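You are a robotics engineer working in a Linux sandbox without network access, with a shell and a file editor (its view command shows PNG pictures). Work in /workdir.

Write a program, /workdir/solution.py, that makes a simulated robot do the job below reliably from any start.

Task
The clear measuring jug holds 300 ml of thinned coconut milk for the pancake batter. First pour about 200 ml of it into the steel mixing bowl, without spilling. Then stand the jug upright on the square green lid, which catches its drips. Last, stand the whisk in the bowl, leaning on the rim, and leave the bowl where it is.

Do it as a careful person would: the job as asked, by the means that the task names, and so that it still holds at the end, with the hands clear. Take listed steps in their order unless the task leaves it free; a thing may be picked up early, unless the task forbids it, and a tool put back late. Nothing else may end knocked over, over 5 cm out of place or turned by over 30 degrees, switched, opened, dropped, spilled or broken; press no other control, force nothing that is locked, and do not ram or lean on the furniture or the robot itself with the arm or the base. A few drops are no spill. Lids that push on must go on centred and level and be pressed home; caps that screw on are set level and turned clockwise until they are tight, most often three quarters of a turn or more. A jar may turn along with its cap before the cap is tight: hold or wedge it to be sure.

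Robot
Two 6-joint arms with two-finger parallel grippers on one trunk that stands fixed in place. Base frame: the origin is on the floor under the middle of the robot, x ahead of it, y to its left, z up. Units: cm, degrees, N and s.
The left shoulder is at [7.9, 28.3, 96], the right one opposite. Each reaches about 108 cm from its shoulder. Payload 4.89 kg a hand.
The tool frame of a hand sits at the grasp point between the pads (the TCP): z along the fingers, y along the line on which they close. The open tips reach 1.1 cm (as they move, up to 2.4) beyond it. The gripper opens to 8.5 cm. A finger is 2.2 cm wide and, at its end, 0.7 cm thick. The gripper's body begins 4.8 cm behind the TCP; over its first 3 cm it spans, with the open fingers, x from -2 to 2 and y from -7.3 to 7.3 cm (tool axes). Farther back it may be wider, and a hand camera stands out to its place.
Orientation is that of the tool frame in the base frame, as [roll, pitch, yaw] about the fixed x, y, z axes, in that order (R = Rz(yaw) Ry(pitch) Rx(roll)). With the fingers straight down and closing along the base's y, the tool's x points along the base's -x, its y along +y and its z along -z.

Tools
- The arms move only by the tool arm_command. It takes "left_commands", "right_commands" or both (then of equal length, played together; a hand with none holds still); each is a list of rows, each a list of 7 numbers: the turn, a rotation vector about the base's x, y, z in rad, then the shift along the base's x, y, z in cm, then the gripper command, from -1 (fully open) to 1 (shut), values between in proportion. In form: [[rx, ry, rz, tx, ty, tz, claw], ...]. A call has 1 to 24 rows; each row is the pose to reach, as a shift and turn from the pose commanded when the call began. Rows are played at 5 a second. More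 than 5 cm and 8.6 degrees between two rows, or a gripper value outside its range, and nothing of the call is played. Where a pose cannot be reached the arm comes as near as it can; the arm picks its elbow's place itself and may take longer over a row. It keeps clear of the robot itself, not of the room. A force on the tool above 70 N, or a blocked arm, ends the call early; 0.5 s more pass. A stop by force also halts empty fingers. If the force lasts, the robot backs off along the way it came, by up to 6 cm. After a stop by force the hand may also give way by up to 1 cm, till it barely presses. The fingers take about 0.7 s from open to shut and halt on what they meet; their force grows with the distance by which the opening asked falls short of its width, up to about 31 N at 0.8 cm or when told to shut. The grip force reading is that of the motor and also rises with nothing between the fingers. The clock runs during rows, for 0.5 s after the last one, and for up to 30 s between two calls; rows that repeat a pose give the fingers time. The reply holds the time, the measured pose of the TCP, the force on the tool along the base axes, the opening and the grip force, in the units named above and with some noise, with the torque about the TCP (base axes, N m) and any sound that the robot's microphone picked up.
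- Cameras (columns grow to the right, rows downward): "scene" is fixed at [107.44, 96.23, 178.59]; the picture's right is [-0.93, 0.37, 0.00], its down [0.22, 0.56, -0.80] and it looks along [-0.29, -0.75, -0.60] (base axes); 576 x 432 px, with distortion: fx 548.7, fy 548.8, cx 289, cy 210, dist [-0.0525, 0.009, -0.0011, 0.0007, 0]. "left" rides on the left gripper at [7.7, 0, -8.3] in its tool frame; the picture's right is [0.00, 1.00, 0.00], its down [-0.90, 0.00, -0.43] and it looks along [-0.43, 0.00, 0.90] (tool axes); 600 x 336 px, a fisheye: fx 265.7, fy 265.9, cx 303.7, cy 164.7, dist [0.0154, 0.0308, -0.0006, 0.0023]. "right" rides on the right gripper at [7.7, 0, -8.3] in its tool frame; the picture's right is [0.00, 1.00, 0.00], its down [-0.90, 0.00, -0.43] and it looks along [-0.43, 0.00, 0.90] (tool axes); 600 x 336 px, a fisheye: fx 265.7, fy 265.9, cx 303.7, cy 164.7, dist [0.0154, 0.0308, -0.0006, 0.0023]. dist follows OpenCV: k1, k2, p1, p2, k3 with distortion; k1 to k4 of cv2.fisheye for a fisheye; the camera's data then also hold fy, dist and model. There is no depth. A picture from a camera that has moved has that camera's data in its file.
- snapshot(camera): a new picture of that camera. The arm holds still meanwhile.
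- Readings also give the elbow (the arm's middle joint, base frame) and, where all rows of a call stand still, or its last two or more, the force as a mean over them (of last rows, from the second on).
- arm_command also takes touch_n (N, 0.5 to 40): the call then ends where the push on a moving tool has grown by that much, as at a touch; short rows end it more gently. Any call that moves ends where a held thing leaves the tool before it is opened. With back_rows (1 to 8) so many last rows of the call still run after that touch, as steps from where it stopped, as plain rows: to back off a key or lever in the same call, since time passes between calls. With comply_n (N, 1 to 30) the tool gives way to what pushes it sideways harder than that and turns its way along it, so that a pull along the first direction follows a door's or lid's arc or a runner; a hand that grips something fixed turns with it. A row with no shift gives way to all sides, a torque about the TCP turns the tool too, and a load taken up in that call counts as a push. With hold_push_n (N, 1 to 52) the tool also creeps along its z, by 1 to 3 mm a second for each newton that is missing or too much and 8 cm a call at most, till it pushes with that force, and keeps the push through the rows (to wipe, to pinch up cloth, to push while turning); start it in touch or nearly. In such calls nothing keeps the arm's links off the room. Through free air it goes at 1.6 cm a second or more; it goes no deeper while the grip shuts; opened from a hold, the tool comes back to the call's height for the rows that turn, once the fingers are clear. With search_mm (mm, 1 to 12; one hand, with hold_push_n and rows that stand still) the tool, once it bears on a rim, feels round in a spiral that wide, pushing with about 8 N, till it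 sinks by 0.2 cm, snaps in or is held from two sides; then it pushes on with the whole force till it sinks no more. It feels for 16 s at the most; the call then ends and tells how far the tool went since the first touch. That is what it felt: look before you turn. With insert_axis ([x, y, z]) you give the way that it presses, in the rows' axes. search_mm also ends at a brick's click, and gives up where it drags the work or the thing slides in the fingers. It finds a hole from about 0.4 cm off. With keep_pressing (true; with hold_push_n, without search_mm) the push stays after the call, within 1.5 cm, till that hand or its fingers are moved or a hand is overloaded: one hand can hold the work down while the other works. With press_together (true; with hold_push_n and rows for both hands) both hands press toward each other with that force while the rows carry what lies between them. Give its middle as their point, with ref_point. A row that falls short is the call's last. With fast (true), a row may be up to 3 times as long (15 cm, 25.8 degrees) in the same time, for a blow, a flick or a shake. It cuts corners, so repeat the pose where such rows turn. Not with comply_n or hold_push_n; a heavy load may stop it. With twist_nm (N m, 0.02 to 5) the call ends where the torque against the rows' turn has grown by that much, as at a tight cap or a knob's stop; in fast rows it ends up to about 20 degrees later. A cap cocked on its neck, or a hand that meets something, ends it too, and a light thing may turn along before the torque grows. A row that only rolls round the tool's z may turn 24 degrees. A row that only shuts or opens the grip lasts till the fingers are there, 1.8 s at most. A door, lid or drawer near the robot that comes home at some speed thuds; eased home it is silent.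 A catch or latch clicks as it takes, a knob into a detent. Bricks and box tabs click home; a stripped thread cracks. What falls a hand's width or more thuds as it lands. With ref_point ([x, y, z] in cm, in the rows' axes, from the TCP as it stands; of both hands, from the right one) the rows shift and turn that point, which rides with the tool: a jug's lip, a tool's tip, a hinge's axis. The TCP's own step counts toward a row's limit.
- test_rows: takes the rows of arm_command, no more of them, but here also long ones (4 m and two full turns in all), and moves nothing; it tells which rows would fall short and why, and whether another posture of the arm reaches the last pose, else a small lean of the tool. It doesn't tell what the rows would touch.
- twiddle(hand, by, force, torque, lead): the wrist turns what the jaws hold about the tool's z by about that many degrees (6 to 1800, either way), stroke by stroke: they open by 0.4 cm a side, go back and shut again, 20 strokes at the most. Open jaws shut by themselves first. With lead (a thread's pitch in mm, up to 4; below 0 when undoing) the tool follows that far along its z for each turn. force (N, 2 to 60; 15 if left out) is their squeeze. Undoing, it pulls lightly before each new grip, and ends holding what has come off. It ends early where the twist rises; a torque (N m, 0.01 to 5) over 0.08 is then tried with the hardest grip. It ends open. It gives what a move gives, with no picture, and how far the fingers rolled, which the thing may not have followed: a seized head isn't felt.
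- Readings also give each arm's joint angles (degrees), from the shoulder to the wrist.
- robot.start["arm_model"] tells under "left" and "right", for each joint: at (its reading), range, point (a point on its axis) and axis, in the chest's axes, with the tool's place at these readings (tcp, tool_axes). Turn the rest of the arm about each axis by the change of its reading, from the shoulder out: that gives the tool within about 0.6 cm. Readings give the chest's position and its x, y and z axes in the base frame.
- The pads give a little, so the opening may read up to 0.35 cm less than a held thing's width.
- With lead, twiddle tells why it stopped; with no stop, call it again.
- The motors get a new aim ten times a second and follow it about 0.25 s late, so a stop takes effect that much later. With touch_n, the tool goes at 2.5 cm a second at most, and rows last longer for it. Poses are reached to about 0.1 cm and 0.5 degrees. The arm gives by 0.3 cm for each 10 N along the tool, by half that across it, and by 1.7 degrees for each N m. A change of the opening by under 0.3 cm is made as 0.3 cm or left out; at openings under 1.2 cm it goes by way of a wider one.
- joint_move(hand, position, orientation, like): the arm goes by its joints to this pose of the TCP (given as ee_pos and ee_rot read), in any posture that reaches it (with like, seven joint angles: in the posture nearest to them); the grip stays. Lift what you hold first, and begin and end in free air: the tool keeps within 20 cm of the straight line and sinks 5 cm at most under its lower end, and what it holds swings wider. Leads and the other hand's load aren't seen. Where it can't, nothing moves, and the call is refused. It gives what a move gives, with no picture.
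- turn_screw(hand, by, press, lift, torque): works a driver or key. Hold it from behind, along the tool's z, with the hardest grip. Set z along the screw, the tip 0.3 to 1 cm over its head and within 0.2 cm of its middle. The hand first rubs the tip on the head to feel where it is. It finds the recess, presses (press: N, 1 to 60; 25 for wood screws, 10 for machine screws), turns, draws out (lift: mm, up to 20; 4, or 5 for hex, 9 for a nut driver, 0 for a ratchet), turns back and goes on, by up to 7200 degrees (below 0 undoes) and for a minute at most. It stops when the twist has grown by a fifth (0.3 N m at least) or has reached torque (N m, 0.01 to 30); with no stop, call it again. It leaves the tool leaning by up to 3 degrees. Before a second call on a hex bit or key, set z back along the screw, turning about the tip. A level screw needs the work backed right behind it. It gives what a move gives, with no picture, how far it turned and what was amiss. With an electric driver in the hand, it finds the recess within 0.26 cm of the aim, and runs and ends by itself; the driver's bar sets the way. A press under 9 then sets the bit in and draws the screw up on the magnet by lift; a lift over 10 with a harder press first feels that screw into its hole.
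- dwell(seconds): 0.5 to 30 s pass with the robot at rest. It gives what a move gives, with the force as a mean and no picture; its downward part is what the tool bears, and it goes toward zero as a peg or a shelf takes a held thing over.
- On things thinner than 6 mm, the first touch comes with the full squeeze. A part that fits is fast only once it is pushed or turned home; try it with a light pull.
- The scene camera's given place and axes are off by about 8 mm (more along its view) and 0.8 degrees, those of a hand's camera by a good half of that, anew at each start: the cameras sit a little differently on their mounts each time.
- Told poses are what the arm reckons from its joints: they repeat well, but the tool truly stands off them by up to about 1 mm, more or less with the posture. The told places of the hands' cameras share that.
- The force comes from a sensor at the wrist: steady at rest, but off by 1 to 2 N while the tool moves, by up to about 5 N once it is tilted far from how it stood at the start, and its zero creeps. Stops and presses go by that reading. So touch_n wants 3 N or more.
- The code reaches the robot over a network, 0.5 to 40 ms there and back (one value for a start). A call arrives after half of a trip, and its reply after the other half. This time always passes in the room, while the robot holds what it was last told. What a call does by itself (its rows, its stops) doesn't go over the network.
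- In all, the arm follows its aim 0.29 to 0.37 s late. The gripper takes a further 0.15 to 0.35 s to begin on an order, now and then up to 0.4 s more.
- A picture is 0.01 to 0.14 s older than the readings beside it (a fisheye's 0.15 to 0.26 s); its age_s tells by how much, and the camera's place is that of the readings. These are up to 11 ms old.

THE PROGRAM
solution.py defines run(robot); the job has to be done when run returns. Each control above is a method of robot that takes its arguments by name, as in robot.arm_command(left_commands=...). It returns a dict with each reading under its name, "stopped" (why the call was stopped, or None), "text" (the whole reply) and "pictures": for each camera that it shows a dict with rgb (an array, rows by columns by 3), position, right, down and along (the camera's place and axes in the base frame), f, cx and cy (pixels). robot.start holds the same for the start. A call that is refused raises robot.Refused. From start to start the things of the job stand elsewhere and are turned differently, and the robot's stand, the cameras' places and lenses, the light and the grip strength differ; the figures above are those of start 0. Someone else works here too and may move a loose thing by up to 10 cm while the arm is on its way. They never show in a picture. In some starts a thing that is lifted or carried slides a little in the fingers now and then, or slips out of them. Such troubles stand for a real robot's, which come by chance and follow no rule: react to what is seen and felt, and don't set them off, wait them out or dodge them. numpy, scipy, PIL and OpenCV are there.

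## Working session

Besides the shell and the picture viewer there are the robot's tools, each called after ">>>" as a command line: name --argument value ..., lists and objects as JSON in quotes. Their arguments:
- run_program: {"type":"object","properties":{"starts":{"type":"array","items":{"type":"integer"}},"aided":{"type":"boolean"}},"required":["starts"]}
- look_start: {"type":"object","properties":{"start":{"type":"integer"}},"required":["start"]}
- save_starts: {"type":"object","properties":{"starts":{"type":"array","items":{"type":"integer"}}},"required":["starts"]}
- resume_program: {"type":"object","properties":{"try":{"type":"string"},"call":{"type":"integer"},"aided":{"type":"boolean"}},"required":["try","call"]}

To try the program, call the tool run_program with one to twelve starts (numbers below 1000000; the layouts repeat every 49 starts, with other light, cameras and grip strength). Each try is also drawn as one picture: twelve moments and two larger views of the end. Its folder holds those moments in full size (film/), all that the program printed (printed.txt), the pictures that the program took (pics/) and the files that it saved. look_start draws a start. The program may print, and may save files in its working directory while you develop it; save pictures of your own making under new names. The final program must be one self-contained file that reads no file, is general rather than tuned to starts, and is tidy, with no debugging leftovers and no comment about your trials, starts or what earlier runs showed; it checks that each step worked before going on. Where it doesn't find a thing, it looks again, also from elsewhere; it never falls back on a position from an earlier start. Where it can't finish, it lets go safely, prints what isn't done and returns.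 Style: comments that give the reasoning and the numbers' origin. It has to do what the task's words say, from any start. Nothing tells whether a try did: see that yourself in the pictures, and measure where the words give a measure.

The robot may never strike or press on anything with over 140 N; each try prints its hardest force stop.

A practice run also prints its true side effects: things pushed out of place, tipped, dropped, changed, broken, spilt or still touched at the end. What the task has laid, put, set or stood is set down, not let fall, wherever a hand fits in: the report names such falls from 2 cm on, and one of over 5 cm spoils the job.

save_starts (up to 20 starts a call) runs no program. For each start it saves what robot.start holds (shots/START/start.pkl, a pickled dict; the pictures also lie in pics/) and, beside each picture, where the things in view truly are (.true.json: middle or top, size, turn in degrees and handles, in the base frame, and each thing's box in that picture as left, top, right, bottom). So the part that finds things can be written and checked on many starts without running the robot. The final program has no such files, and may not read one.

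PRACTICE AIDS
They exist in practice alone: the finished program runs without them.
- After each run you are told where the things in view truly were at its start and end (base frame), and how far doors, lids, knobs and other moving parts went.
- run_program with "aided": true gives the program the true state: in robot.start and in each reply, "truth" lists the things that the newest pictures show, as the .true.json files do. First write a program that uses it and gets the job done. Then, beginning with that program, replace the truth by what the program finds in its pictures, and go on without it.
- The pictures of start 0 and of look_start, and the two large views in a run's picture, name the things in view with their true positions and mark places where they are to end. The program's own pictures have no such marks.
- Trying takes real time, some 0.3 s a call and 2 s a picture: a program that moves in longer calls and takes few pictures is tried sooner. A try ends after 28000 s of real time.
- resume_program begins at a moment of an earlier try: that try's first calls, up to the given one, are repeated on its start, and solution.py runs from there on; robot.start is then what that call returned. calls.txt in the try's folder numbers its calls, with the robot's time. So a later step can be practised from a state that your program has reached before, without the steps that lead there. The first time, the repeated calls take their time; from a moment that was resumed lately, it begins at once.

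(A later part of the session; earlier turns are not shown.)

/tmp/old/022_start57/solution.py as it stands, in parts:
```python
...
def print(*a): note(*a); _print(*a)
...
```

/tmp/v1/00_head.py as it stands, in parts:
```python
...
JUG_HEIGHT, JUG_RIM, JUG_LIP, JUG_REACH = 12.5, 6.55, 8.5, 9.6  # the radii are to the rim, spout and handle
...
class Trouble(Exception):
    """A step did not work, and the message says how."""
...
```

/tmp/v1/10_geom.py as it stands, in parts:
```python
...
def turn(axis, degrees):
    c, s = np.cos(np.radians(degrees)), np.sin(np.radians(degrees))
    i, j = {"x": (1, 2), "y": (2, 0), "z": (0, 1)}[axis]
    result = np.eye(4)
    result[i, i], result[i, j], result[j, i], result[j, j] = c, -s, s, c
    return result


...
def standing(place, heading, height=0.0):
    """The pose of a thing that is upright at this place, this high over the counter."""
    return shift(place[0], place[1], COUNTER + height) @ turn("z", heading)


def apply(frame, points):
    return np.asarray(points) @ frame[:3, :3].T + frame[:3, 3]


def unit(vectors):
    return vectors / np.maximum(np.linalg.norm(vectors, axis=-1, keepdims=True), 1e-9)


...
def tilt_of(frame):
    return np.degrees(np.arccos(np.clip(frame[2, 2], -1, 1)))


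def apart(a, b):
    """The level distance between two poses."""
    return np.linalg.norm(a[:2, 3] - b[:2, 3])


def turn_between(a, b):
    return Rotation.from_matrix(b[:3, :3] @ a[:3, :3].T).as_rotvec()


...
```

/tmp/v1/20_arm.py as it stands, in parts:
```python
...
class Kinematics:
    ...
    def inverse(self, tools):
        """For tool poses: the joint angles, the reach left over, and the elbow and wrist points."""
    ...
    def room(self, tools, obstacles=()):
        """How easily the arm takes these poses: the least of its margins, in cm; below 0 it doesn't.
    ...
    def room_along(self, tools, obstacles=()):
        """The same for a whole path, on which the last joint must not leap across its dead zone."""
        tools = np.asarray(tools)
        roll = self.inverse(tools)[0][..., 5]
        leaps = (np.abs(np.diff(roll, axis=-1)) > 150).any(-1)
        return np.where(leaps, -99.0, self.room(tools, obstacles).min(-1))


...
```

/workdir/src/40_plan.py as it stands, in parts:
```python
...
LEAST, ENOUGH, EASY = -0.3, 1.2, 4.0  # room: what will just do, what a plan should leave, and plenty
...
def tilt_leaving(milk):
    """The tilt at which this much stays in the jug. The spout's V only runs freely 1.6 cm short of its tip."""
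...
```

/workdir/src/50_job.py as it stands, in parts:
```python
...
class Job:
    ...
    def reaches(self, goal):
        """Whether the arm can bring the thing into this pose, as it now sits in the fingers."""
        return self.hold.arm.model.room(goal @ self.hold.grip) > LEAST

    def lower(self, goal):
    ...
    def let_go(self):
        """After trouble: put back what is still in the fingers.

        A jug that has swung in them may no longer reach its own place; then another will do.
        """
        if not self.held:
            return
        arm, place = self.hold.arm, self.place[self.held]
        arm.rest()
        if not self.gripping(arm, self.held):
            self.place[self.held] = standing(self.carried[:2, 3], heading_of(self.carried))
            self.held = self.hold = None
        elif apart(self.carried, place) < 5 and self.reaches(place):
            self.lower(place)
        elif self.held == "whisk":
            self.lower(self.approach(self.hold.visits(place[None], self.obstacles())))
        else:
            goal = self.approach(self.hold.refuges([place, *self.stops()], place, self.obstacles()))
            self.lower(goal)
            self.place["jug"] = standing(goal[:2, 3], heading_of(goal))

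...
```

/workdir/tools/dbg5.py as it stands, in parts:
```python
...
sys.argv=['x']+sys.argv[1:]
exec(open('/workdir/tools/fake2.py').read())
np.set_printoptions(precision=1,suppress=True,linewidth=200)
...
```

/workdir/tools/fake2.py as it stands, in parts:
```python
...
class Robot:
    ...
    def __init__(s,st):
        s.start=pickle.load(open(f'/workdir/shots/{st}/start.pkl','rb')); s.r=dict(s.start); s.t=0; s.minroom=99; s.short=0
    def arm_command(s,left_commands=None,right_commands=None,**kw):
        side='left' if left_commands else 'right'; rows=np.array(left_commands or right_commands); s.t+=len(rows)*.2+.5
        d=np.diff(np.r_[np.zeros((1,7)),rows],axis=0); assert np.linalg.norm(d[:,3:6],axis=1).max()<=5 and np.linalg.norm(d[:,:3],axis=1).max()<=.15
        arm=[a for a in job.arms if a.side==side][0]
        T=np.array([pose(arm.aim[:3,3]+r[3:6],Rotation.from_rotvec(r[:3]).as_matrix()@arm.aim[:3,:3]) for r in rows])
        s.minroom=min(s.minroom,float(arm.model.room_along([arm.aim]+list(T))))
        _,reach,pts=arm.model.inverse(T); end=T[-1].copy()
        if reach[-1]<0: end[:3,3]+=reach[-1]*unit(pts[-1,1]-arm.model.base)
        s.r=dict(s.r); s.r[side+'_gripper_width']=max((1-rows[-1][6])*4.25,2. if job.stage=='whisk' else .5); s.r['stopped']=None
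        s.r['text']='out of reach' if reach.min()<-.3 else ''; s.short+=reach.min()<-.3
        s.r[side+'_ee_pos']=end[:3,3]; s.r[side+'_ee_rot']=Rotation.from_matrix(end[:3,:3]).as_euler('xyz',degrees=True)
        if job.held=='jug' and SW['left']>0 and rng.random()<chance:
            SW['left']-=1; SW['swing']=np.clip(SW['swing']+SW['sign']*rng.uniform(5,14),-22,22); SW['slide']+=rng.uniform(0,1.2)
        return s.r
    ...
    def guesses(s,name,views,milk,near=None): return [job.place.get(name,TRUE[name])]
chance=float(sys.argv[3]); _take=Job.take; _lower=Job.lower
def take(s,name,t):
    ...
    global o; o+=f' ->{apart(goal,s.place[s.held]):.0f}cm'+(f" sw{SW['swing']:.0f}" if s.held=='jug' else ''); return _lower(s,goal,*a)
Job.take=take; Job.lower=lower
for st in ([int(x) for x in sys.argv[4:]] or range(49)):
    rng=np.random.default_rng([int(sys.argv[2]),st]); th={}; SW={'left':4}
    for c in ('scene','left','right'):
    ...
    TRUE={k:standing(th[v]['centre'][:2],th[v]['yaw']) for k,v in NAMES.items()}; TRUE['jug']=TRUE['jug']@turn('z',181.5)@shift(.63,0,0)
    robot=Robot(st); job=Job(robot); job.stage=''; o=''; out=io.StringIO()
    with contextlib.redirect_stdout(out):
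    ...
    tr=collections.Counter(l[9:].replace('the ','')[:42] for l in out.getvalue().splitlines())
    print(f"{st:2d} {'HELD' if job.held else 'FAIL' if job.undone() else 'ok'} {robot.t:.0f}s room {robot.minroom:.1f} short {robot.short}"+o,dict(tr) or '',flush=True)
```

View /workdir/v/t149b.png

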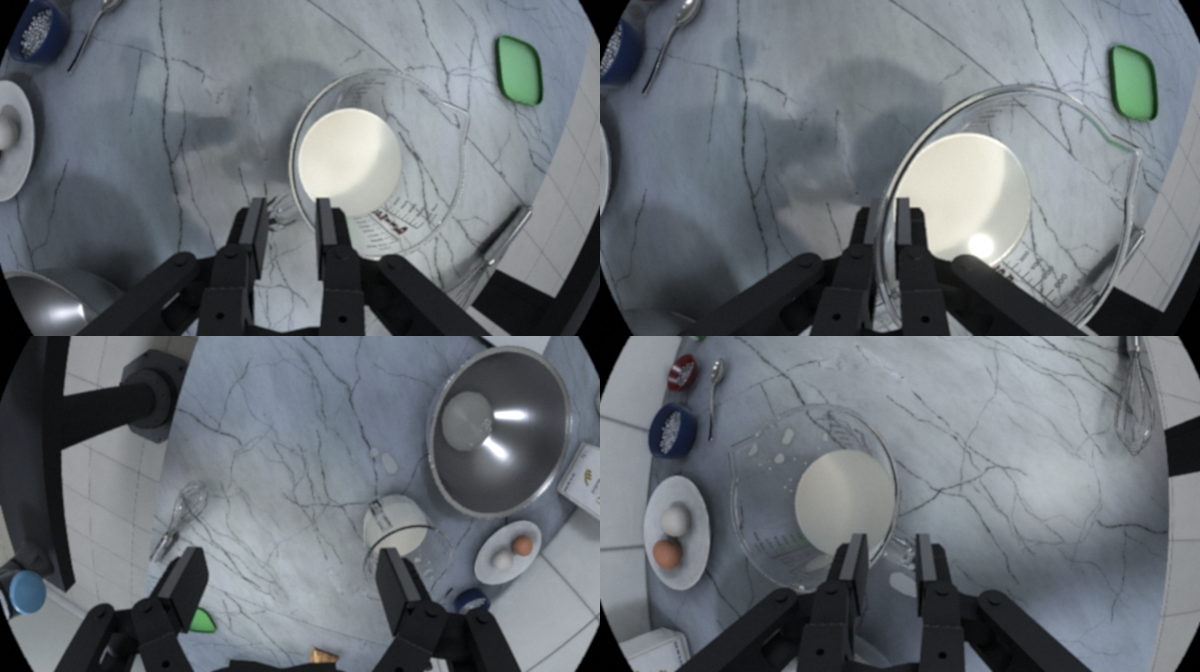

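```bash
cd /workdir && python - <<'E'
s=open('tools/fake2.py').read()
old=s[s.index("        _,reach,pts=arm.model.inverse(T); end=T[-1].copy()"):s.index("        s.r[side+'_ee_pos']")]
new='''        J,reach,pts=arm.model.inverse(np.array([arm.aim,*T])); stop=None; L=arm.model.limits
        bad=(np.abs(np.diff(J[:,5]))>150)|(J[1:]<L[:,0]).any(-1)|(J[1:]>L[:,1]).any(-1); k=int(np.argmax(bad)) if bad.any() else len(T)
        if job.held and SW['stops']>0 and 'touch_n' not in kw and rng.random()<STOP: SW['stops']-=1; k=min(k,rng.integers(1,len(T)+1)); stop='blocked'
        end=np.array([arm.aim,*T])[k].copy()
        if reach[k]<0: end[:3,3]+=reach[k]*unit(pts[k,1]-arm.model.base)
        s.r=dict(s.r); s.r[side+'_gripper_width']=max((1-rows[-1][6])*4.25,2. if job.stage=='whisk' else .5); s.r['stopped']=stop
        short=reach[1:].min()<-.3 or bad.any(); s.r['text']='out of reach' if short else ''; s.short+=short; s.limit+=bad.any()
        if job.held=='jug':
            for t in T[:k]:
                jug=t@np.linalg.inv(job.hold.grip)
                if np.linalg.norm(apply(jug,[JUG_LIP,0,JUG_HEIGHT])[:2]-TRUE['bowl'][:2,3])>10: s.spill=max(s.spill,tilt_of(jug)-tilt_leaving(job.milk))
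'''
s=s.replace(old,new).replace("s.short=0","s.short=0; s.limit=0; s.spill=-99").replace("SW={'left':4}","SW={'left':4,'stops':3}").replace("chance=float(sys.argv[3]);","import os; STOP=float(os.environ.get('STOP',0)); chance=float(sys.argv[3]);").replace("short {robot.short}\"","short {robot.short} limit {robot.limit} spill {robot.spill:.0f}\"")
open('tools/fake2.py','w').write(s)
E
rm -rf /tmp/vold; cp -r src /tmp/vold; python - <<'E'
p='/workdir/src/50_job.py'; s=open(p).read()
def sub(old,new):
    global s
    assert s.count(old)==1,old; s=s.replace(old,new)
sub('''        """Whether the arm can bring the thing into this pose, as it now sits in the fingers."""
        return self.hold.arm.model.room(goal @ self.hold.grip) > LEAST
''','''        """Whether the arm can bring the thing straight into this pose, as it now sits in the fingers."""
        arm = self.hold.arm
        return arm.model.room_along([arm.aim, goal @ self.hold.grip]) > LEAST

    def is_over(self, place):
        """Whether it is still about as it was lifted: up to 4 cm inward, and swung by up to 25 degrees."""
        return apart(self.carried, place) < 5 and np.linalg.norm(turn_between(self.carried, place)) < np.radians(25)
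''')
sub("elif apart(self.carried, place) < 5 and self.reaches(place):","elif self.is_over(place) and self.reaches(place):")
open(p,'w').write(s)
E
awk 'length>120' src/*.py; export OMP_NUM_THREADS=1 STOP=0.1; (timeout 570 python tools/fake2.py /tmp/vold 1 0.12 > /tmp/o1.txt 2>&1 & timeout 570 python tools/fake2.py src 1 0.12 > /tmp/n1.txt 2>&1; wait); for f in o1 n1; do echo $f $(wc -l < /tmp/$f.txt) ok $(grep -c ' ok ' /tmp/$f.txt) troubled $(grep -c '{' /tmp/$f.txt); grep -v ' ok .*limit 0 spill -' /tmp/$f.txt | cut -c1-330; done
```

```text
o1 49 ok 49 troubled 49
 0 ok 322s room -1.7 short 1 limit 1 spill -33 | jug 20R 5.6 ->5cm sw0 ->0cm sw0 | jug 20R 5.6 ->5cm sw0 | jug 24L 3.9 ->0cm sw-11 | jug 24L 3.9 ->26cm sw22 | whisk -10L 4.3 ->44cm {'right arm stopped: blocked.': 1, 'left arm stopped: blocked.': 2}
 3 ok 340s room -1.7 short 1 limit 1 spill -28 | jug 29L 3.2 ->0cm sw0 | jug 29L 3.2 ->0cm sw0 | jug 29L 3.2 ->0cm sw0 | jug 29L 3.2 ->22cm sw22 | whisk -10L 5.1 ->36cm {'left arm stopped: blocked.': 3}
18 ok 402s room -1.7 short 1 limit 1 spill -20 | jug 29L 3.0 ->0cm sw0 | jug 29L 3.0 ->0cm sw0 | jug 29L 3.0 ->0cm sw0 | jug 29L 3.0 ->0cm sw22 | jug 29L 3.0 ->33cm sw0 | whisk -10L 6.1 ->51cm {'left arm stopped: blocked.': 3, 'left arm stopped: out of reach.': 1}
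27 ok 404s room -1.7 short 1 limit 1 spill -30 | jug 20R 6.1 ->16cm sw7 | jug 29L 2.6 ->0cm sw0 | jug 29L 2.6 ->5cm sw10 | jug 20R 6.0 ->23cm sw-14 | whisk -40L 2.2 ->0cm | whisk -40L 2.2 ->30cm {'left arm stopped: blocked.': 3, 'left arm stopped: out of reach.': 1}
42 ok 241s room -1.7 short 1 limit 1 spill -38 | jug 20R 5.1 ->0cm sw0 ->0cm sw0 | jug 20R 5.1 ->0cm sw0 | jug 29L 4.9 ->25cm sw22 | whisk -10L 6.5 ->36cm {'right arm stopped: blocked.': 2}
n1 49 ok 49 troubled 49
 0 ok 320s room -1.7 short 1 limit 1 spill -33 | jug 20R 5.6 ->5cm sw0 ->0cm sw0 | jug 20R 5.6 ->5cm sw0 | jug 24L 3.9 ->0cm sw-11 | jug 24L 3.9 ->26cm sw22 | whisk -10L 4.3 ->44cm {'right arm stopped: blocked.': 1, 'left arm stopped: blocked.': 2}
 3 ok 340s room -1.7 short 1 limit 1 spill -28 | jug 29L 3.2 ->0cm sw0 | jug 29L 3.2 ->0cm sw0 | jug 29L 3.2 ->0cm sw0 | jug 29L 3.2 ->22cm sw22 | whisk -10L 5.1 ->36cm {'left arm stopped: blocked.': 3}
18 ok 402s room -1.7 short 1 limit 1 spill -20 | jug 29L 3.0 ->0cm sw0 | jug 29L 3.0 ->0cm sw0 | jug 29L 3.0 ->0cm sw0 | jug 29L 3.0 ->0cm sw22 | jug 29L 3.0 ->33cm sw0 | whisk -10L 6.1 ->51cm {'left arm stopped: blocked.': 3, 'left arm stopped: out of reach.': 1}
27 ok 404s room -1.7 short 1 limit 1 spill -30 | jug 20R 6.1 ->16cm sw7 | jug 29L 2.6 ->0cm sw0 | jug 29L 2.6 ->5cm sw10 | jug 20R 6.0 ->23cm sw-14 | whisk -40L 2.2 ->0cm | whisk -40L 2.2 ->30cm {'left arm stopped: blocked.': 3, 'left arm stopped: out of reach.': 1}
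42 ok 241s room -1.7 short 1 limit 1 spill -38 | jug 20R 5.1 ->0cm sw0 ->0cm sw0 | jug 20R 5.1 ->0cm sw0 | jug 29L 4.9 ->25cm sw22 | whisk -10L 6.5 ->36cm {'right arm stopped: blocked.': 2}
```

```bash
cd /workdir && python - <<'E'
s=open('tools/fake2.py').read()
s=s.replace("    robot=Robot(st); job=Job(robot)","""    while os.environ.get('NEAR'):
        a=rng.uniform(150,290); TRUE['jug']=standing(TRUE['bowl'][:2,3]+rng.uniform(19,22)*turn('z',a)[:2,0],rng.uniform(-180,180))
        if min(np.linalg.norm(apply(TRUE['whisk'],[x,0,0])[:2]-TRUE['jug'][:2,3]) for x in (-14,-7,0,7,14))>10 and TRUE['jug'][0,3]<102: SW['force']=1; break
    robot=Robot(st); job=Job(robot)""")
s=s.replace("Job.take=take; Job.lower=lower","""_come=Job.come_over
def come(s,*a,**k):
    g=_come(s,*a,**k)
    if SW.pop('force',0): raise Trouble('forced')
    return g
Job.take=take; Job.lower=lower; Job.come_over=come""")
open('tools/fake2.py','w').write(s)
E
export OMP_NUM_THREADS=1 NEAR=1; (timeout 570 python tools/fake2.py /tmp/vold 1 0.05 > /tmp/o1.txt 2>&1 & timeout 570 python tools/fake2.py src 1 0.05 > /tmp/n1.txt 2>&1; wait); for f in o1 n1; do echo $f $(wc -l < /tmp/$f.txt) ok $(grep -c ' ok ' /tmp/$f.txt) troubled $(grep -c '{' /tmp/$f.txt); grep -v ' ok .*limit 0 spill -' /tmp/$f.txt | cut -c1-300; done
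```

```text
o1 49 ok 48 troubled 49
18 ok 285s room -2.4 short 1 limit 1 spill -43 | jug 29L 3.0 ->0cm sw0 | jug 29L 3.0 ->0cm sw19 | jug 29L 3.0 ->71cm sw-13 | whisk -10L 6.1 ->51cm {'forced.': 1, "jug has swung in fingers and can't be tipp": 1}
21 ok 311s room -3.5 short 1 limit 1 spill -41 | jug 20L 3.5 ->10cm sw0 | jug 29L 3.0 ->0cm sw-6 | jug 29L 3.0 ->5cm sw19 | jug 20R 4.3 ->45cm sw0 | whisk 40L 3.7 ->39cm {'forced.': 1, 'left arm stopped: out of reach.': 1}
29 HELD 102s room -99.0 short 14 limit 14 spill -23 | jug 24L 3.1 ->0cm sw0 ->0cm sw0 ->0cm sw0 ->0cm sw0 ->0cm sw0 ->0cm sw0 ->0cm sw0 ->0cm sw-12 ->0cm sw-12 ->0cm sw-12 ->0cm sw-12 ->0cm sw-12 ->0cm sw-12 ->0cm sw-12 {'forced.': 1, 'left arm stopped: out of reach.': 13, 'left arm stopped: out of 
46 ok 290s room -3.6 short 1 limit 1 spill -33 | jug 36R 1.8 ->0cm sw0 | jug 36R 1.8 ->0cm sw22 | jug 20R 9.3 ->71cm sw0 | whisk 10L 6.8 ->29cm {'forced.': 1, 'right arm stopped: out of reach.': 1}
n1 49 ok 49 troubled 49
18 ok 285s room -2.4 short 1 limit 1 spill -43 | jug 29L 3.0 ->0cm sw0 | jug 29L 3.0 ->0cm sw19 | jug 29L 3.0 ->71cm sw-13 | whisk -10L 6.1 ->51cm {'forced.': 1, "jug has swung in fingers and can't be tipp": 1}
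21 ok 311s room -3.5 short 1 limit 1 spill -41 | jug 20L 3.5 ->10cm sw0 | jug 29L 3.0 ->0cm sw-6 | jug 29L 3.0 ->5cm sw19 | jug 20R 4.3 ->45cm sw0 | whisk 40L 3.7 ->39cm {'forced.': 1, 'left arm stopped: out of reach.': 1}
46 ok 290s room -3.6 short 1 limit 1 spill -33 | jug 36R 1.8 ->0cm sw0 | jug 36R 1.8 ->0cm sw22 | jug 20R 9.3 ->71cm sw0 | whisk 10L 6.8 ->29cm {'forced.': 1, 'right arm stopped: out of reach.': 1}
```

```bash
cd /workdir && cat src/*.py > solution.py && rm -rf src_v36 && cp -r src src_v36 && cp solution.py solution_v36.py && md5sum solution.py && python -m pyflakes solution.py 2>&1 | head; diff solution_v34.py solution.py
```

```text
7308c397ec1ca1be33ce0d48945419fd  solution.py
python3.13: No module named pyflakes
776,777c776,778
< POURING_GRIPS = [(rim_grip(angle, side, lean), abs(lean - 24) / 20)
<                  for angle, side, lean in itertools.product((153, -153), (1, -1), (12, 24, 36))]
---
> # Past 29 degrees the pads sit shallower on the wall, so the full jug is only held so where reach demands it.
> POURING_GRIPS = [(rim_grip(angle, side, lean), abs(lean - 24) / 20 + (lean > 29))
>                  for angle, side, lean in itertools.product((153, -153), (1, -1), (12, 24, 29, 36))]
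860a862,875
>     def refuges(self, places, origin, obstacles):
>         """Putting the jug down at one of these places, as near as may be to how it stood.
> 
>         As a last resort it comes down askew, on the edge of its foot, and settles when it is let go:
>         16 degrees about the pinch bring the wrist 10 cm nearer, and are a third of what would topple it.
>         """
>         goals, costs = [], []
>         for place, swing in itertools.product(places, (0, 8, -8, 16, -16)):
>             swung = place @ self.grip @ turn("y", swing) @ np.linalg.inv(self.grip)
>             goals.append(pose(place[:3, 3] + UP * JUG_INSIDE * abs(np.sin(np.radians(swing))), swung[:3, :3]))
>             turned = abs(wrap(heading_of(place) - heading_of(origin)))
>             costs.append(apart(place, origin) / 5 + turned / 10 + 4 * abs(swing))
>         return self.visits(np.array(goals), obstacles, np.array(costs))
> 
1149c1164
<         for overhead, goal in options.ranked()[:40]:
---
>         for overhead, goal in options.ranked():
1161a1177
>             self.check_grip()  # if the thing has swung on the way, the hand needs other poses from here on
1169a1186,1194
>     def reaches(self, goal):
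>         """Whether the arm can bring the thing straight into this pose, as it now sits in the fingers."""
>         arm = self.hold.arm
>         return arm.model.room_along([arm.aim, goal @ self.hold.grip]) > LEAST
> 
>     def is_over(self, place):
>         """Whether it is still about as it was lifted: up to 4 cm inward, and swung by up to 25 degrees."""
>         return apart(self.carried, place) < 5 and np.linalg.norm(turn_between(self.carried, place)) < np.radians(25)
> 
1185c1210,1213
<         """After trouble: put back what is still in the fingers."""
---
>         """After trouble: put back what is still in the fingers.
> 
>         A jug that has swung in them may no longer reach its own place; then another will do.
>         """
1193c1221
<         elif apart(self.carried, place) < 5:
---
>         elif self.is_over(place) and self.reaches(place):
1194a1223,1224
>         elif self.held == "whisk":
>             self.lower(self.approach(self.hold.visits(place[None], self.obstacles())))
1196,1198c1226,1231
<             turns = HEADINGS if self.held == "jug" else np.zeros(1)
<             places = np.array([place @ turn("z", angle) for angle in turns])
<             self.lower(self.approach(self.hold.visits(places, self.obstacles(), abs(turns) / 10)))
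---
>             goal = self.approach(self.hold.refuges([place, *self.stops()], place, self.obstacles()))
>             self.lower(goal)
>             self.place["jug"] = standing(goal[:2, 3], heading_of(goal))
> 
>     def stops(self):
>         return stopovers(self.place["jug"], [self.place[n] for n in ("bowl", "lid", "whisk")], self.obstacles("jug"))
1201,1202c1234
<         stops = stopovers(self.place["jug"], [self.place[n] for n in ("bowl", "lid", "whisk")], self.obstacles("jug"))
<         return relays(holds, stops, self.place["jug"], onward, self.obstacles("jug"))
---
>         return relays(holds, self.stops(), self.place["jug"], onward, self.obstacles("jug"))
1270d1301
<         self.check_grip()  # a swing on the way here would add to the tilt
1288a1320,1321
>                 if not self.reaches(spot @ tipped(tilt)):
>                     raise Trouble("the jug has swung in the fingers and can't be tipped that far")
```

>>> run_program --starts '[99618,257649,259270,700130,841840,897359,427058,393986,561224,976064,592200,576429]'

```text
start 99618: the program ran to its end; ended at 277 s after 170 calls; force stops 0; side effects: none; picture: runs/040_start99618/film.png
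truly, at the start (base frame, cm): measuring jug middle [89.8, -4.1, 86.3], turned -168.0 degrees; steel mixing bowl middle [98.8, 23.8, 85.7], turned 177.0 degrees; green tub lid middle [70.4, -29.1, 80.5], turned 134.0 degrees; whisk middle [58.8, 8.1, 82.7], turned 67.0 degrees; mixing bowl top [98.8, 23.8, 80.4], turned 177.0 degrees
truly, at the end (base frame, cm): measuring jug middle [70.5, -29.8, 87.0], turned -89.0 degrees; steel mixing bowl middle [98.8, 23.8, 85.7], turned 177.0 degrees; green tub lid middle [70.4, -29.1, 80.5], turned 134.0 degrees; whisk middle [93.2, 24.1, 90.1], turned -3.0 degrees; mixing bowl top [98.8, 23.8, 80.4], turned 177.0 degrees
truly, parts that move: kitchen scale tare button slides from 0 (shut) to 2 (open) mm: -0 at the start, -0 to -0 on the way, -0 at the end
Done, with 206 ml poured.

start 257649: the program ran to its end; ended at 227 s after 145 calls; force stops 0; side effects: none; picture: runs/040_start257649/film.png
truly, at the start (base frame, cm): measuring jug middle [94.3, 6.0, 86.3], turned -178.0 degrees; steel mixing bowl middle [91.5, 39.5, 85.7], turned 46.0 degrees; green tub lid middle [64.1, -35.6, 80.5], turned 100.0 degrees; whisk middle [58.9, 12.2, 82.7], turned -61.0 degrees; mixing bowl top [91.5, 39.5, 80.4], turned 46.0 degrees
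truly, at the end (base frame, cm): measuring jug middle [63.6, -35.3, 87.0], turned 134.0 degrees; steel mixing bowl middle [91.5, 39.5, 85.7], turned 46.0 degrees; green tub lid middle [64.1, -35.6, 80.5], turned 100.0 degrees; whisk middle [93.4, 45.1, 90.0], turned -106.0 degrees; mixing bowl top [91.5, 39.5, 80.4], turned 46.0 degrees
truly, parts that move: kitchen scale tare button slides from 0 (shut) to 2 (open) mm: -0 at the start, -0 to -0 on the way, -0 at the end
Done, with 198 ml poured.

start 259270: the program ran to its end; ended at 320 s after 200 calls; force stops 0; side effects: none; picture: runs/040_start259270/film.png
truly, at the start (base frame, cm): measuring jug middle [85.9, -21.2, 86.3], turned -108.0 degrees; steel mixing bowl middle [94.6, 14.3, 85.7], turned -176.0 degrees; green tub lid middle [65.5, -26.7, 80.5], turned 46.0 degrees; whisk middle [67.0, 8.7, 82.7], turned 76.0 degrees; mixing bowl top [94.6, 14.3, 80.4], turned -176.0 degrees
truly, at the end (base frame, cm): measuring jug middle [65.6, -27.3, 87.0], turned -88.0 degrees; steel mixing bowl middle [94.6, 14.3, 85.7], turned -176.0 degrees; green tub lid middle [65.5, -26.7, 80.5], turned 46.0 degrees; whisk middle [99.5, 11.2, 90.1], turned 149.0 degrees; mixing bowl top [94.6, 14.3, 80.4], turned -176.0 degrees
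truly, parts that move: kitchen scale tare button slides from 0 (shut) to 2 (open) mm: -0 at the start, -0 to -0 on the way, -0 at the end
Done, with 200 ml poured.

start 700130: the program ran to its end; ended at 220 s after 144 calls; force stops 0; side effects: none; picture: runs/040_start700130/film.png
truly, at the start (base frame, cm): measuring jug middle [73.8, -8.2, 86.3], turned 92.0 degrees; steel mixing bowl middle [91.2, 20.8, 85.7], turned -123.0 degrees; green tub lid middle [62.6, -39.4, 80.5], turned 35.0 degrees; whisk middle [51.9, 0.8, 82.7], turned -90.0 degrees; mixing bowl top [91.2, 20.8, 80.4], turned -123.0 degrees; square tub middle [79.5, -39.5, 84.1], turned -82.0 degrees
truly, at the end (base frame, cm): measuring jug middle [62.2, -39.4, 86.8], turned 152.0 degrees; steel mixing bowl middle [91.2, 20.8, 85.7], turned -123.0 degrees; green tub lid middle [62.8, -39.7, 80.5], turned 35.0 degrees; whisk middle [95.3, 24.7, 90.2], turned -136.0 degrees; mixing bowl top [91.2, 20.8, 80.4], turned -123.0 degrees
truly, parts that move: kitchen scale tare button slides from 0 (shut) to 2 (open) mm: -0 at the start, -0 to -0 on the way, -0 at the end
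Done, with 199 ml poured.

start 841840: the program ran to its end; ended at 248 s after 156 calls; force stops 0; side effects: none; picture: runs/040_start841840/film.png
truly, at the start (base frame, cm): measuring jug middle [85.0, -13.3, 86.3], turned 158.0 degrees; steel mixing bowl middle [88.4, 43.7, 85.7], turned 114.0 degrees; green tub lid middle [60.2, -25.9, 80.5], turned -153.0 degrees; whisk middle [62.6, 18.3, 82.7], turned -73.0 degrees; mixing bowl top [88.4, 43.7, 80.4], turned 114.0 degrees
truly, at the end (base frame, cm): measuring jug middle [59.8, -26.4, 87.0], turned -137.0 degrees; steel mixing bowl middle [88.4, 43.0, 85.7], turned 114.0 degrees; green tub lid middle [60.2, -25.9, 80.5], turned -153.0 degrees; whisk middle [88.4, 48.7, 90.2], turned -90.0 degrees; mixing bowl top [88.4, 43.0, 80.4], turned 114.0 degrees
truly, parts that move: kitchen scale tare button slides from 0 (shut) to 2 (open) mm: -0 at the start, -0 to -0 on the way, -0 at the end; cooker oven dial turns from 0 (shut) to 260 (open) degrees: 0 at the start, 0 to 0 on the way, 0 at the end
Done, with 200 ml poured.

start 897359: the program ran to its end; ended at 256 s after 162 calls; force stops 0; side effects: none; picture: runs/040_start897359/film.png
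truly, at the start (base frame, cm): measuring jug middle [90.8, -6.1, 86.3], turned -15.0 degrees; steel mixing bowl middle [96.2, 34.3, 85.7], turned -73.0 degrees; green tub lid middle [67.3, -20.7, 80.5], turned -60.0 degrees; whisk middle [68.4, 12.1, 82.7], turned 111.0 degrees
truly, at the end (base frame, cm): measuring jug middle [67.5, -21.2, 87.0], turned -73.0 degrees; steel mixing bowl middle [96.2, 34.3, 85.7], turned -73.0 degrees; green tub lid middle [67.3, -20.7, 80.5], turned -60.0 degrees; whisk middle [101.0, 31.4, 90.1], turned 147.0 degrees; mixing bowl top [96.2, 34.3, 80.4], turned -73.0 degrees
Done, with 193 ml poured.

start 427058: the program ran to its end; ended at 412 s after 247 calls; force stops 0; side effects: none; picture: runs/040_start427058/film.png
truly, at the start (base frame, cm): measuring jug middle [97.1, 3.5, 86.3], turned 131.0 degrees; steel mixing bowl middle [95.0, 36.7, 85.7], turned -162.0 degrees; green tub lid middle [67.6, -29.5, 80.5], turned -5.0 degrees; whisk middle [60.2, 14.0, 82.7], turned 102.0 degrees
truly, at the end (base frame, cm): measuring jug middle [67.9, -29.1, 87.0], turned 56.0 degrees; steel mixing bowl middle [95.0, 36.7, 85.7], turned -162.0 degrees; green tub lid middle [67.6, -29.5, 80.5], turned -5.0 degrees; whisk middle [99.4, 33.0, 90.0], turned 141.0 degrees
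Trouble: the left arm stopped: stopped in row 5 (left hand): the held thing left the tool; the commanded pose is now the measured one.
Done, with 197 ml poured.

start 393986: the program ran to its end; ended at 290 s after 173 calls; force stops 0; side effects: none; picture: runs/040_start393986/film.png
truly, at the start (base frame, cm): measuring jug middle [82.0, -2.9, 86.3], turned -52.0 degrees; steel mixing bowl middle [80.1, 43.3, 85.7], turned 109.0 degrees; green tub lid middle [62.5, -31.8, 80.5], turned 80.0 degrees; whisk middle [52.4, 4.0, 82.7], turned -89.0 degrees; mixing bowl top [80.1, 43.3, 80.4], turned 109.0 degrees
truly, at the end (base frame, cm): measuring jug middle [62.6, -32.5, 87.0], turned -88.0 degrees; steel mixing bowl middle [80.1, 43.3, 85.7], turned 109.0 degrees; green tub lid middle [62.5, -31.8, 80.5], turned 80.0 degrees; whisk middle [77.4, 48.5, 90.1], turned -61.0 degrees; mixing bowl top [80.1, 43.3, 80.4], turned 109.0 degrees
truly, parts that move: kitchen scale tare button slides from 0 (shut) to 2 (open) mm: -0 at the start, -0 to -0 on the way, -0 at the end
Done, with 198 ml poured.

start 561224: the program ran to its end; ended at 331 s after 202 calls; force stops 0; side effects: none; picture: runs/040_start561224/film.png
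truly, at the start (base frame, cm): measuring jug middle [92.0, -16.5, 86.3], turned -155.0 degrees; steel mixing bowl middle [100.4, 24.6, 85.7], turned 28.0 degrees; green tub lid middle [66.6, -30.2, 80.5], turned -70.0 degrees; whisk middle [67.9, 7.5, 82.7], turned 64.0 degrees; mixing bowl top [100.4, 24.6, 80.4], turned 28.0 degrees
truly, at the end (base frame, cm): measuring jug middle [67.4, -30.1, 87.0], turned -2.0 degrees; steel mixing bowl middle [100.4, 24.6, 85.7], turned 28.0 degrees; green tub lid middle [66.7, -30.2, 80.5], turned -70.0 degrees; whisk middle [94.6, 24.6, 90.1], turned -1.0 degrees; mixing bowl top [100.4, 24.6, 80.4], turned 28.0 degrees
truly, parts that move: kitchen scale tare button slides from 0 (shut) to 2 (open) mm: -0 at the start, -0 to -0 on the way, -0 at the end
Done, with 194 ml poured.

start 976064: the program ran to its end; ended at 201 s after 129 calls; force stops 0; side effects: none; picture: runs/040_start976064/film.png
truly, at the start (base frame, cm): measuring jug middle [80.6, -11.2, 86.3], turned 155.0 degrees; steel mixing bowl middle [80.4, 17.8, 85.7], turned -90.0 degrees; green tub lid middle [58.1, -38.6, 80.5], turned -111.0 degrees; whisk middle [61.9, -7.4, 82.7], turned 94.0 degrees; mixing bowl top [80.4, 17.8, 80.4], turned -90.0 degrees; square tub middle [84.5, -39.5, 84.1], turned -82.0 degrees
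truly, at the end (base frame, cm): measuring jug middle [57.7, -38.4, 87.0], turned 150.0 degrees; steel mixing bowl middle [80.4, 17.8, 85.7], turned -90.0 degrees; green tub lid middle [58.2, -38.7, 80.5], turned -111.0 degrees; whisk middle [83.1, 12.5, 90.0], turned 119.0 degrees; mixing bowl top [80.4, 17.8, 80.4], turned -90.0 degrees
Done, with 202 ml poured.

start 592200: the program ran to its end; ended at 332 s after 201 calls; force stops 0; side effects: none; picture: runs/040_start592200/film.png
truly, at the start (base frame, cm): measuring jug middle [97.7, 4.5, 86.3], turned -13.0 degrees; steel mixing bowl middle [100.8, 30.4, 85.7], turned 112.0 degrees; green tub lid middle [71.6, -12.1, 80.5], turned -152.0 degrees; whisk middle [72.4, 21.3, 82.7], turned -99.0 degrees; mixing bowl top [100.8, 30.4, 80.4], turned 112.0 degrees
truly, at the end (base frame, cm): measuring jug middle [72.3, -11.8, 87.0], turned 13.0 degrees; steel mixing bowl middle [100.8, 30.4, 85.7], turned 112.0 degrees; green tub lid middle [71.7, -12.1, 80.5], turned -152.0 degrees; whisk middle [95.9, 33.4, 90.0], turned -29.0 degrees; mixing bowl top [100.8, 30.4, 80.4], turned 112.0 degrees
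truly, parts that move: kitchen scale tare button slides from 0 (shut) to 2 (open) mm: -0 at the start, -0 to -0 on the way, -0 at the end
Done, with 194 ml poured.

start 576429: the program ran to its end; ended at 273 s after 173 calls; force stops 0; side effects: none; picture: runs/040_start576429/film.png
truly, at the start (base frame, cm): measuring jug middle [80.1, -5.5, 86.3], turned -83.0 degrees; steel mixing bowl middle [91.0, 21.9, 85.7], turned -167.0 degrees; green tub lid middle [66.7, -26.6, 80.5], turned 64.0 degrees; whisk middle [59.9, 0.8, 82.7], turned 58.0 degrees; mixing bowl top [91.0, 21.9, 80.4], turned -167.0 degrees
truly, at the end (base frame, cm): measuring jug middle [66.3, -27.2, 87.0], turned -135.0 degrees; steel mixing bowl middle [91.0, 21.9, 85.7], turned -167.0 degrees; green tub lid middle [66.7, -26.6, 80.5], turned 64.0 degrees; whisk middle [92.5, 16.3, 90.1], turned 104.0 degrees; mixing bowl top [91.0, 21.9, 80.4], turned -167.0 degrees
truly, parts that move: kitchen scale tare button slides from 0 (shut) to 2 (open) mm: -0 at the start, -0 to -0 on the way, -0 at the end
Done, with 199 ml poured.
```

View /workdir/runs/040_start427058/film.png

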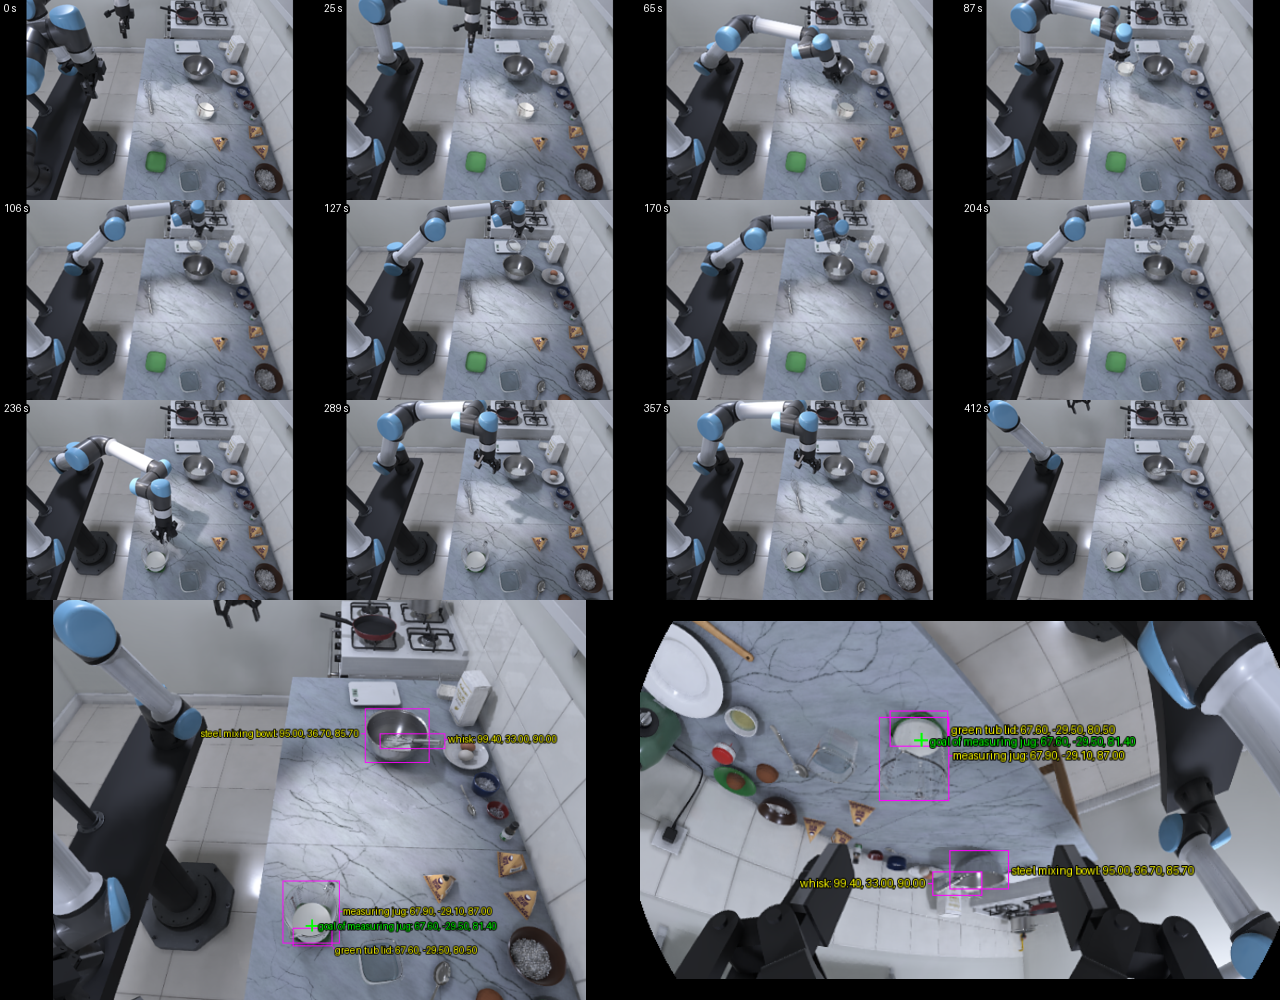

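View /workdir/runs/040_start700130/film.png

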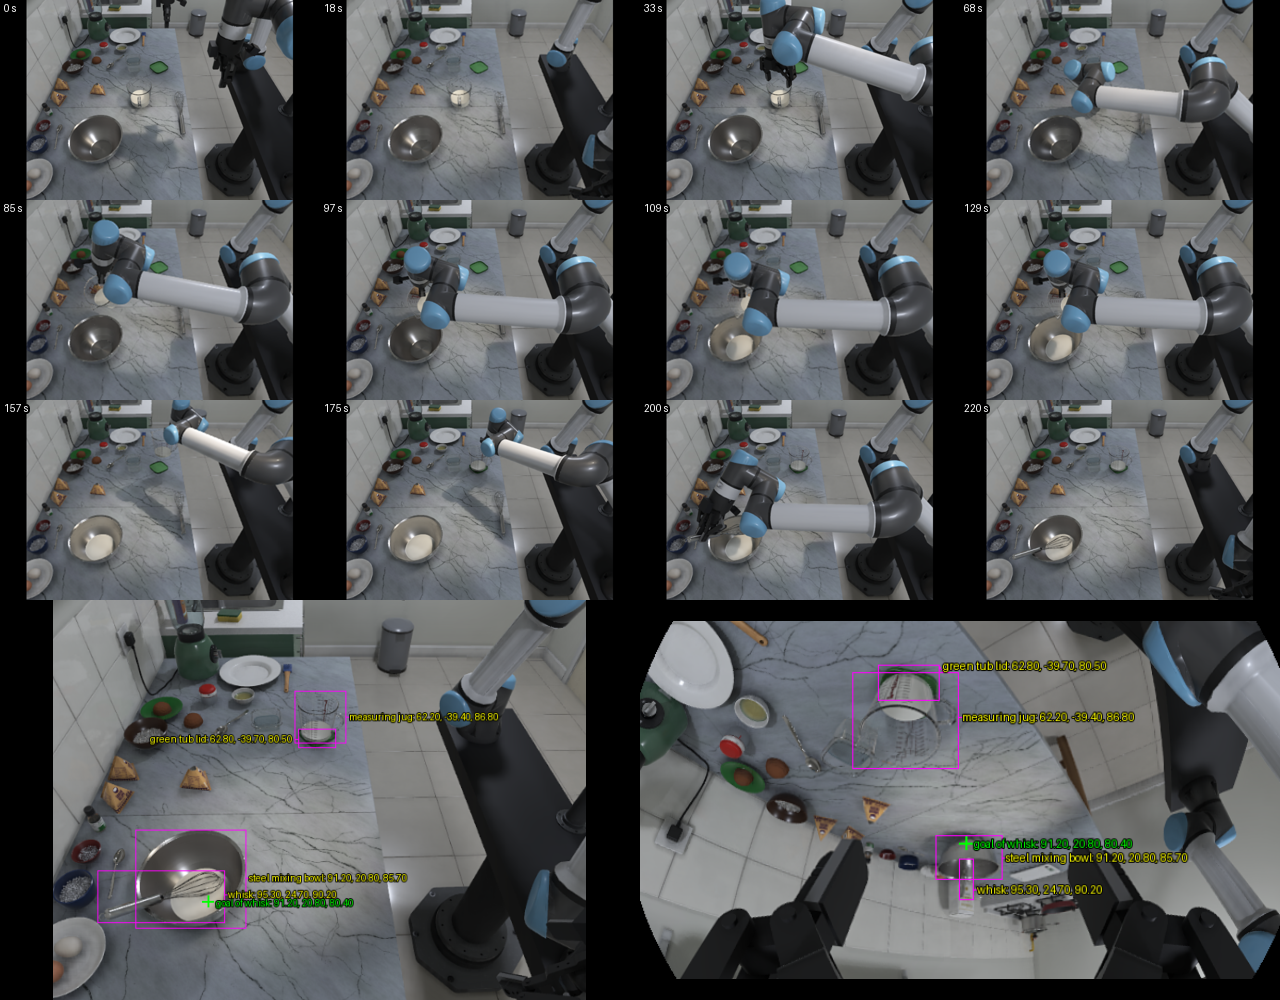

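```bash
cd /workdir && python - <<'E'
import os,random
used={int(d.split('start')[1].split('_')[0]) for d in os.listdir('runs') if 'start' in d and d.split('start')[1].split('_')[0].isdigit()}|{int(d) for d in os.listdir('shots') if d.isdigit()}
random.seed(4141)
out=[]
for l in [32,43,5,12,46,47,36,8,9,29,38,32]:
    while True:
        n=49*random.randrange(100,20400)+l
        if n not in used and n<10**6: break
    out.append(n); used.add(n)
print(out)
E
md5sum solution.py
```

```text
[269385, 223287, 572864, 662002, 582803, 449034, 834506, 406267, 570614, 51234, 34240, 934168]
7308c397ec1ca1be33ce0d48945419fd  solution.py
```

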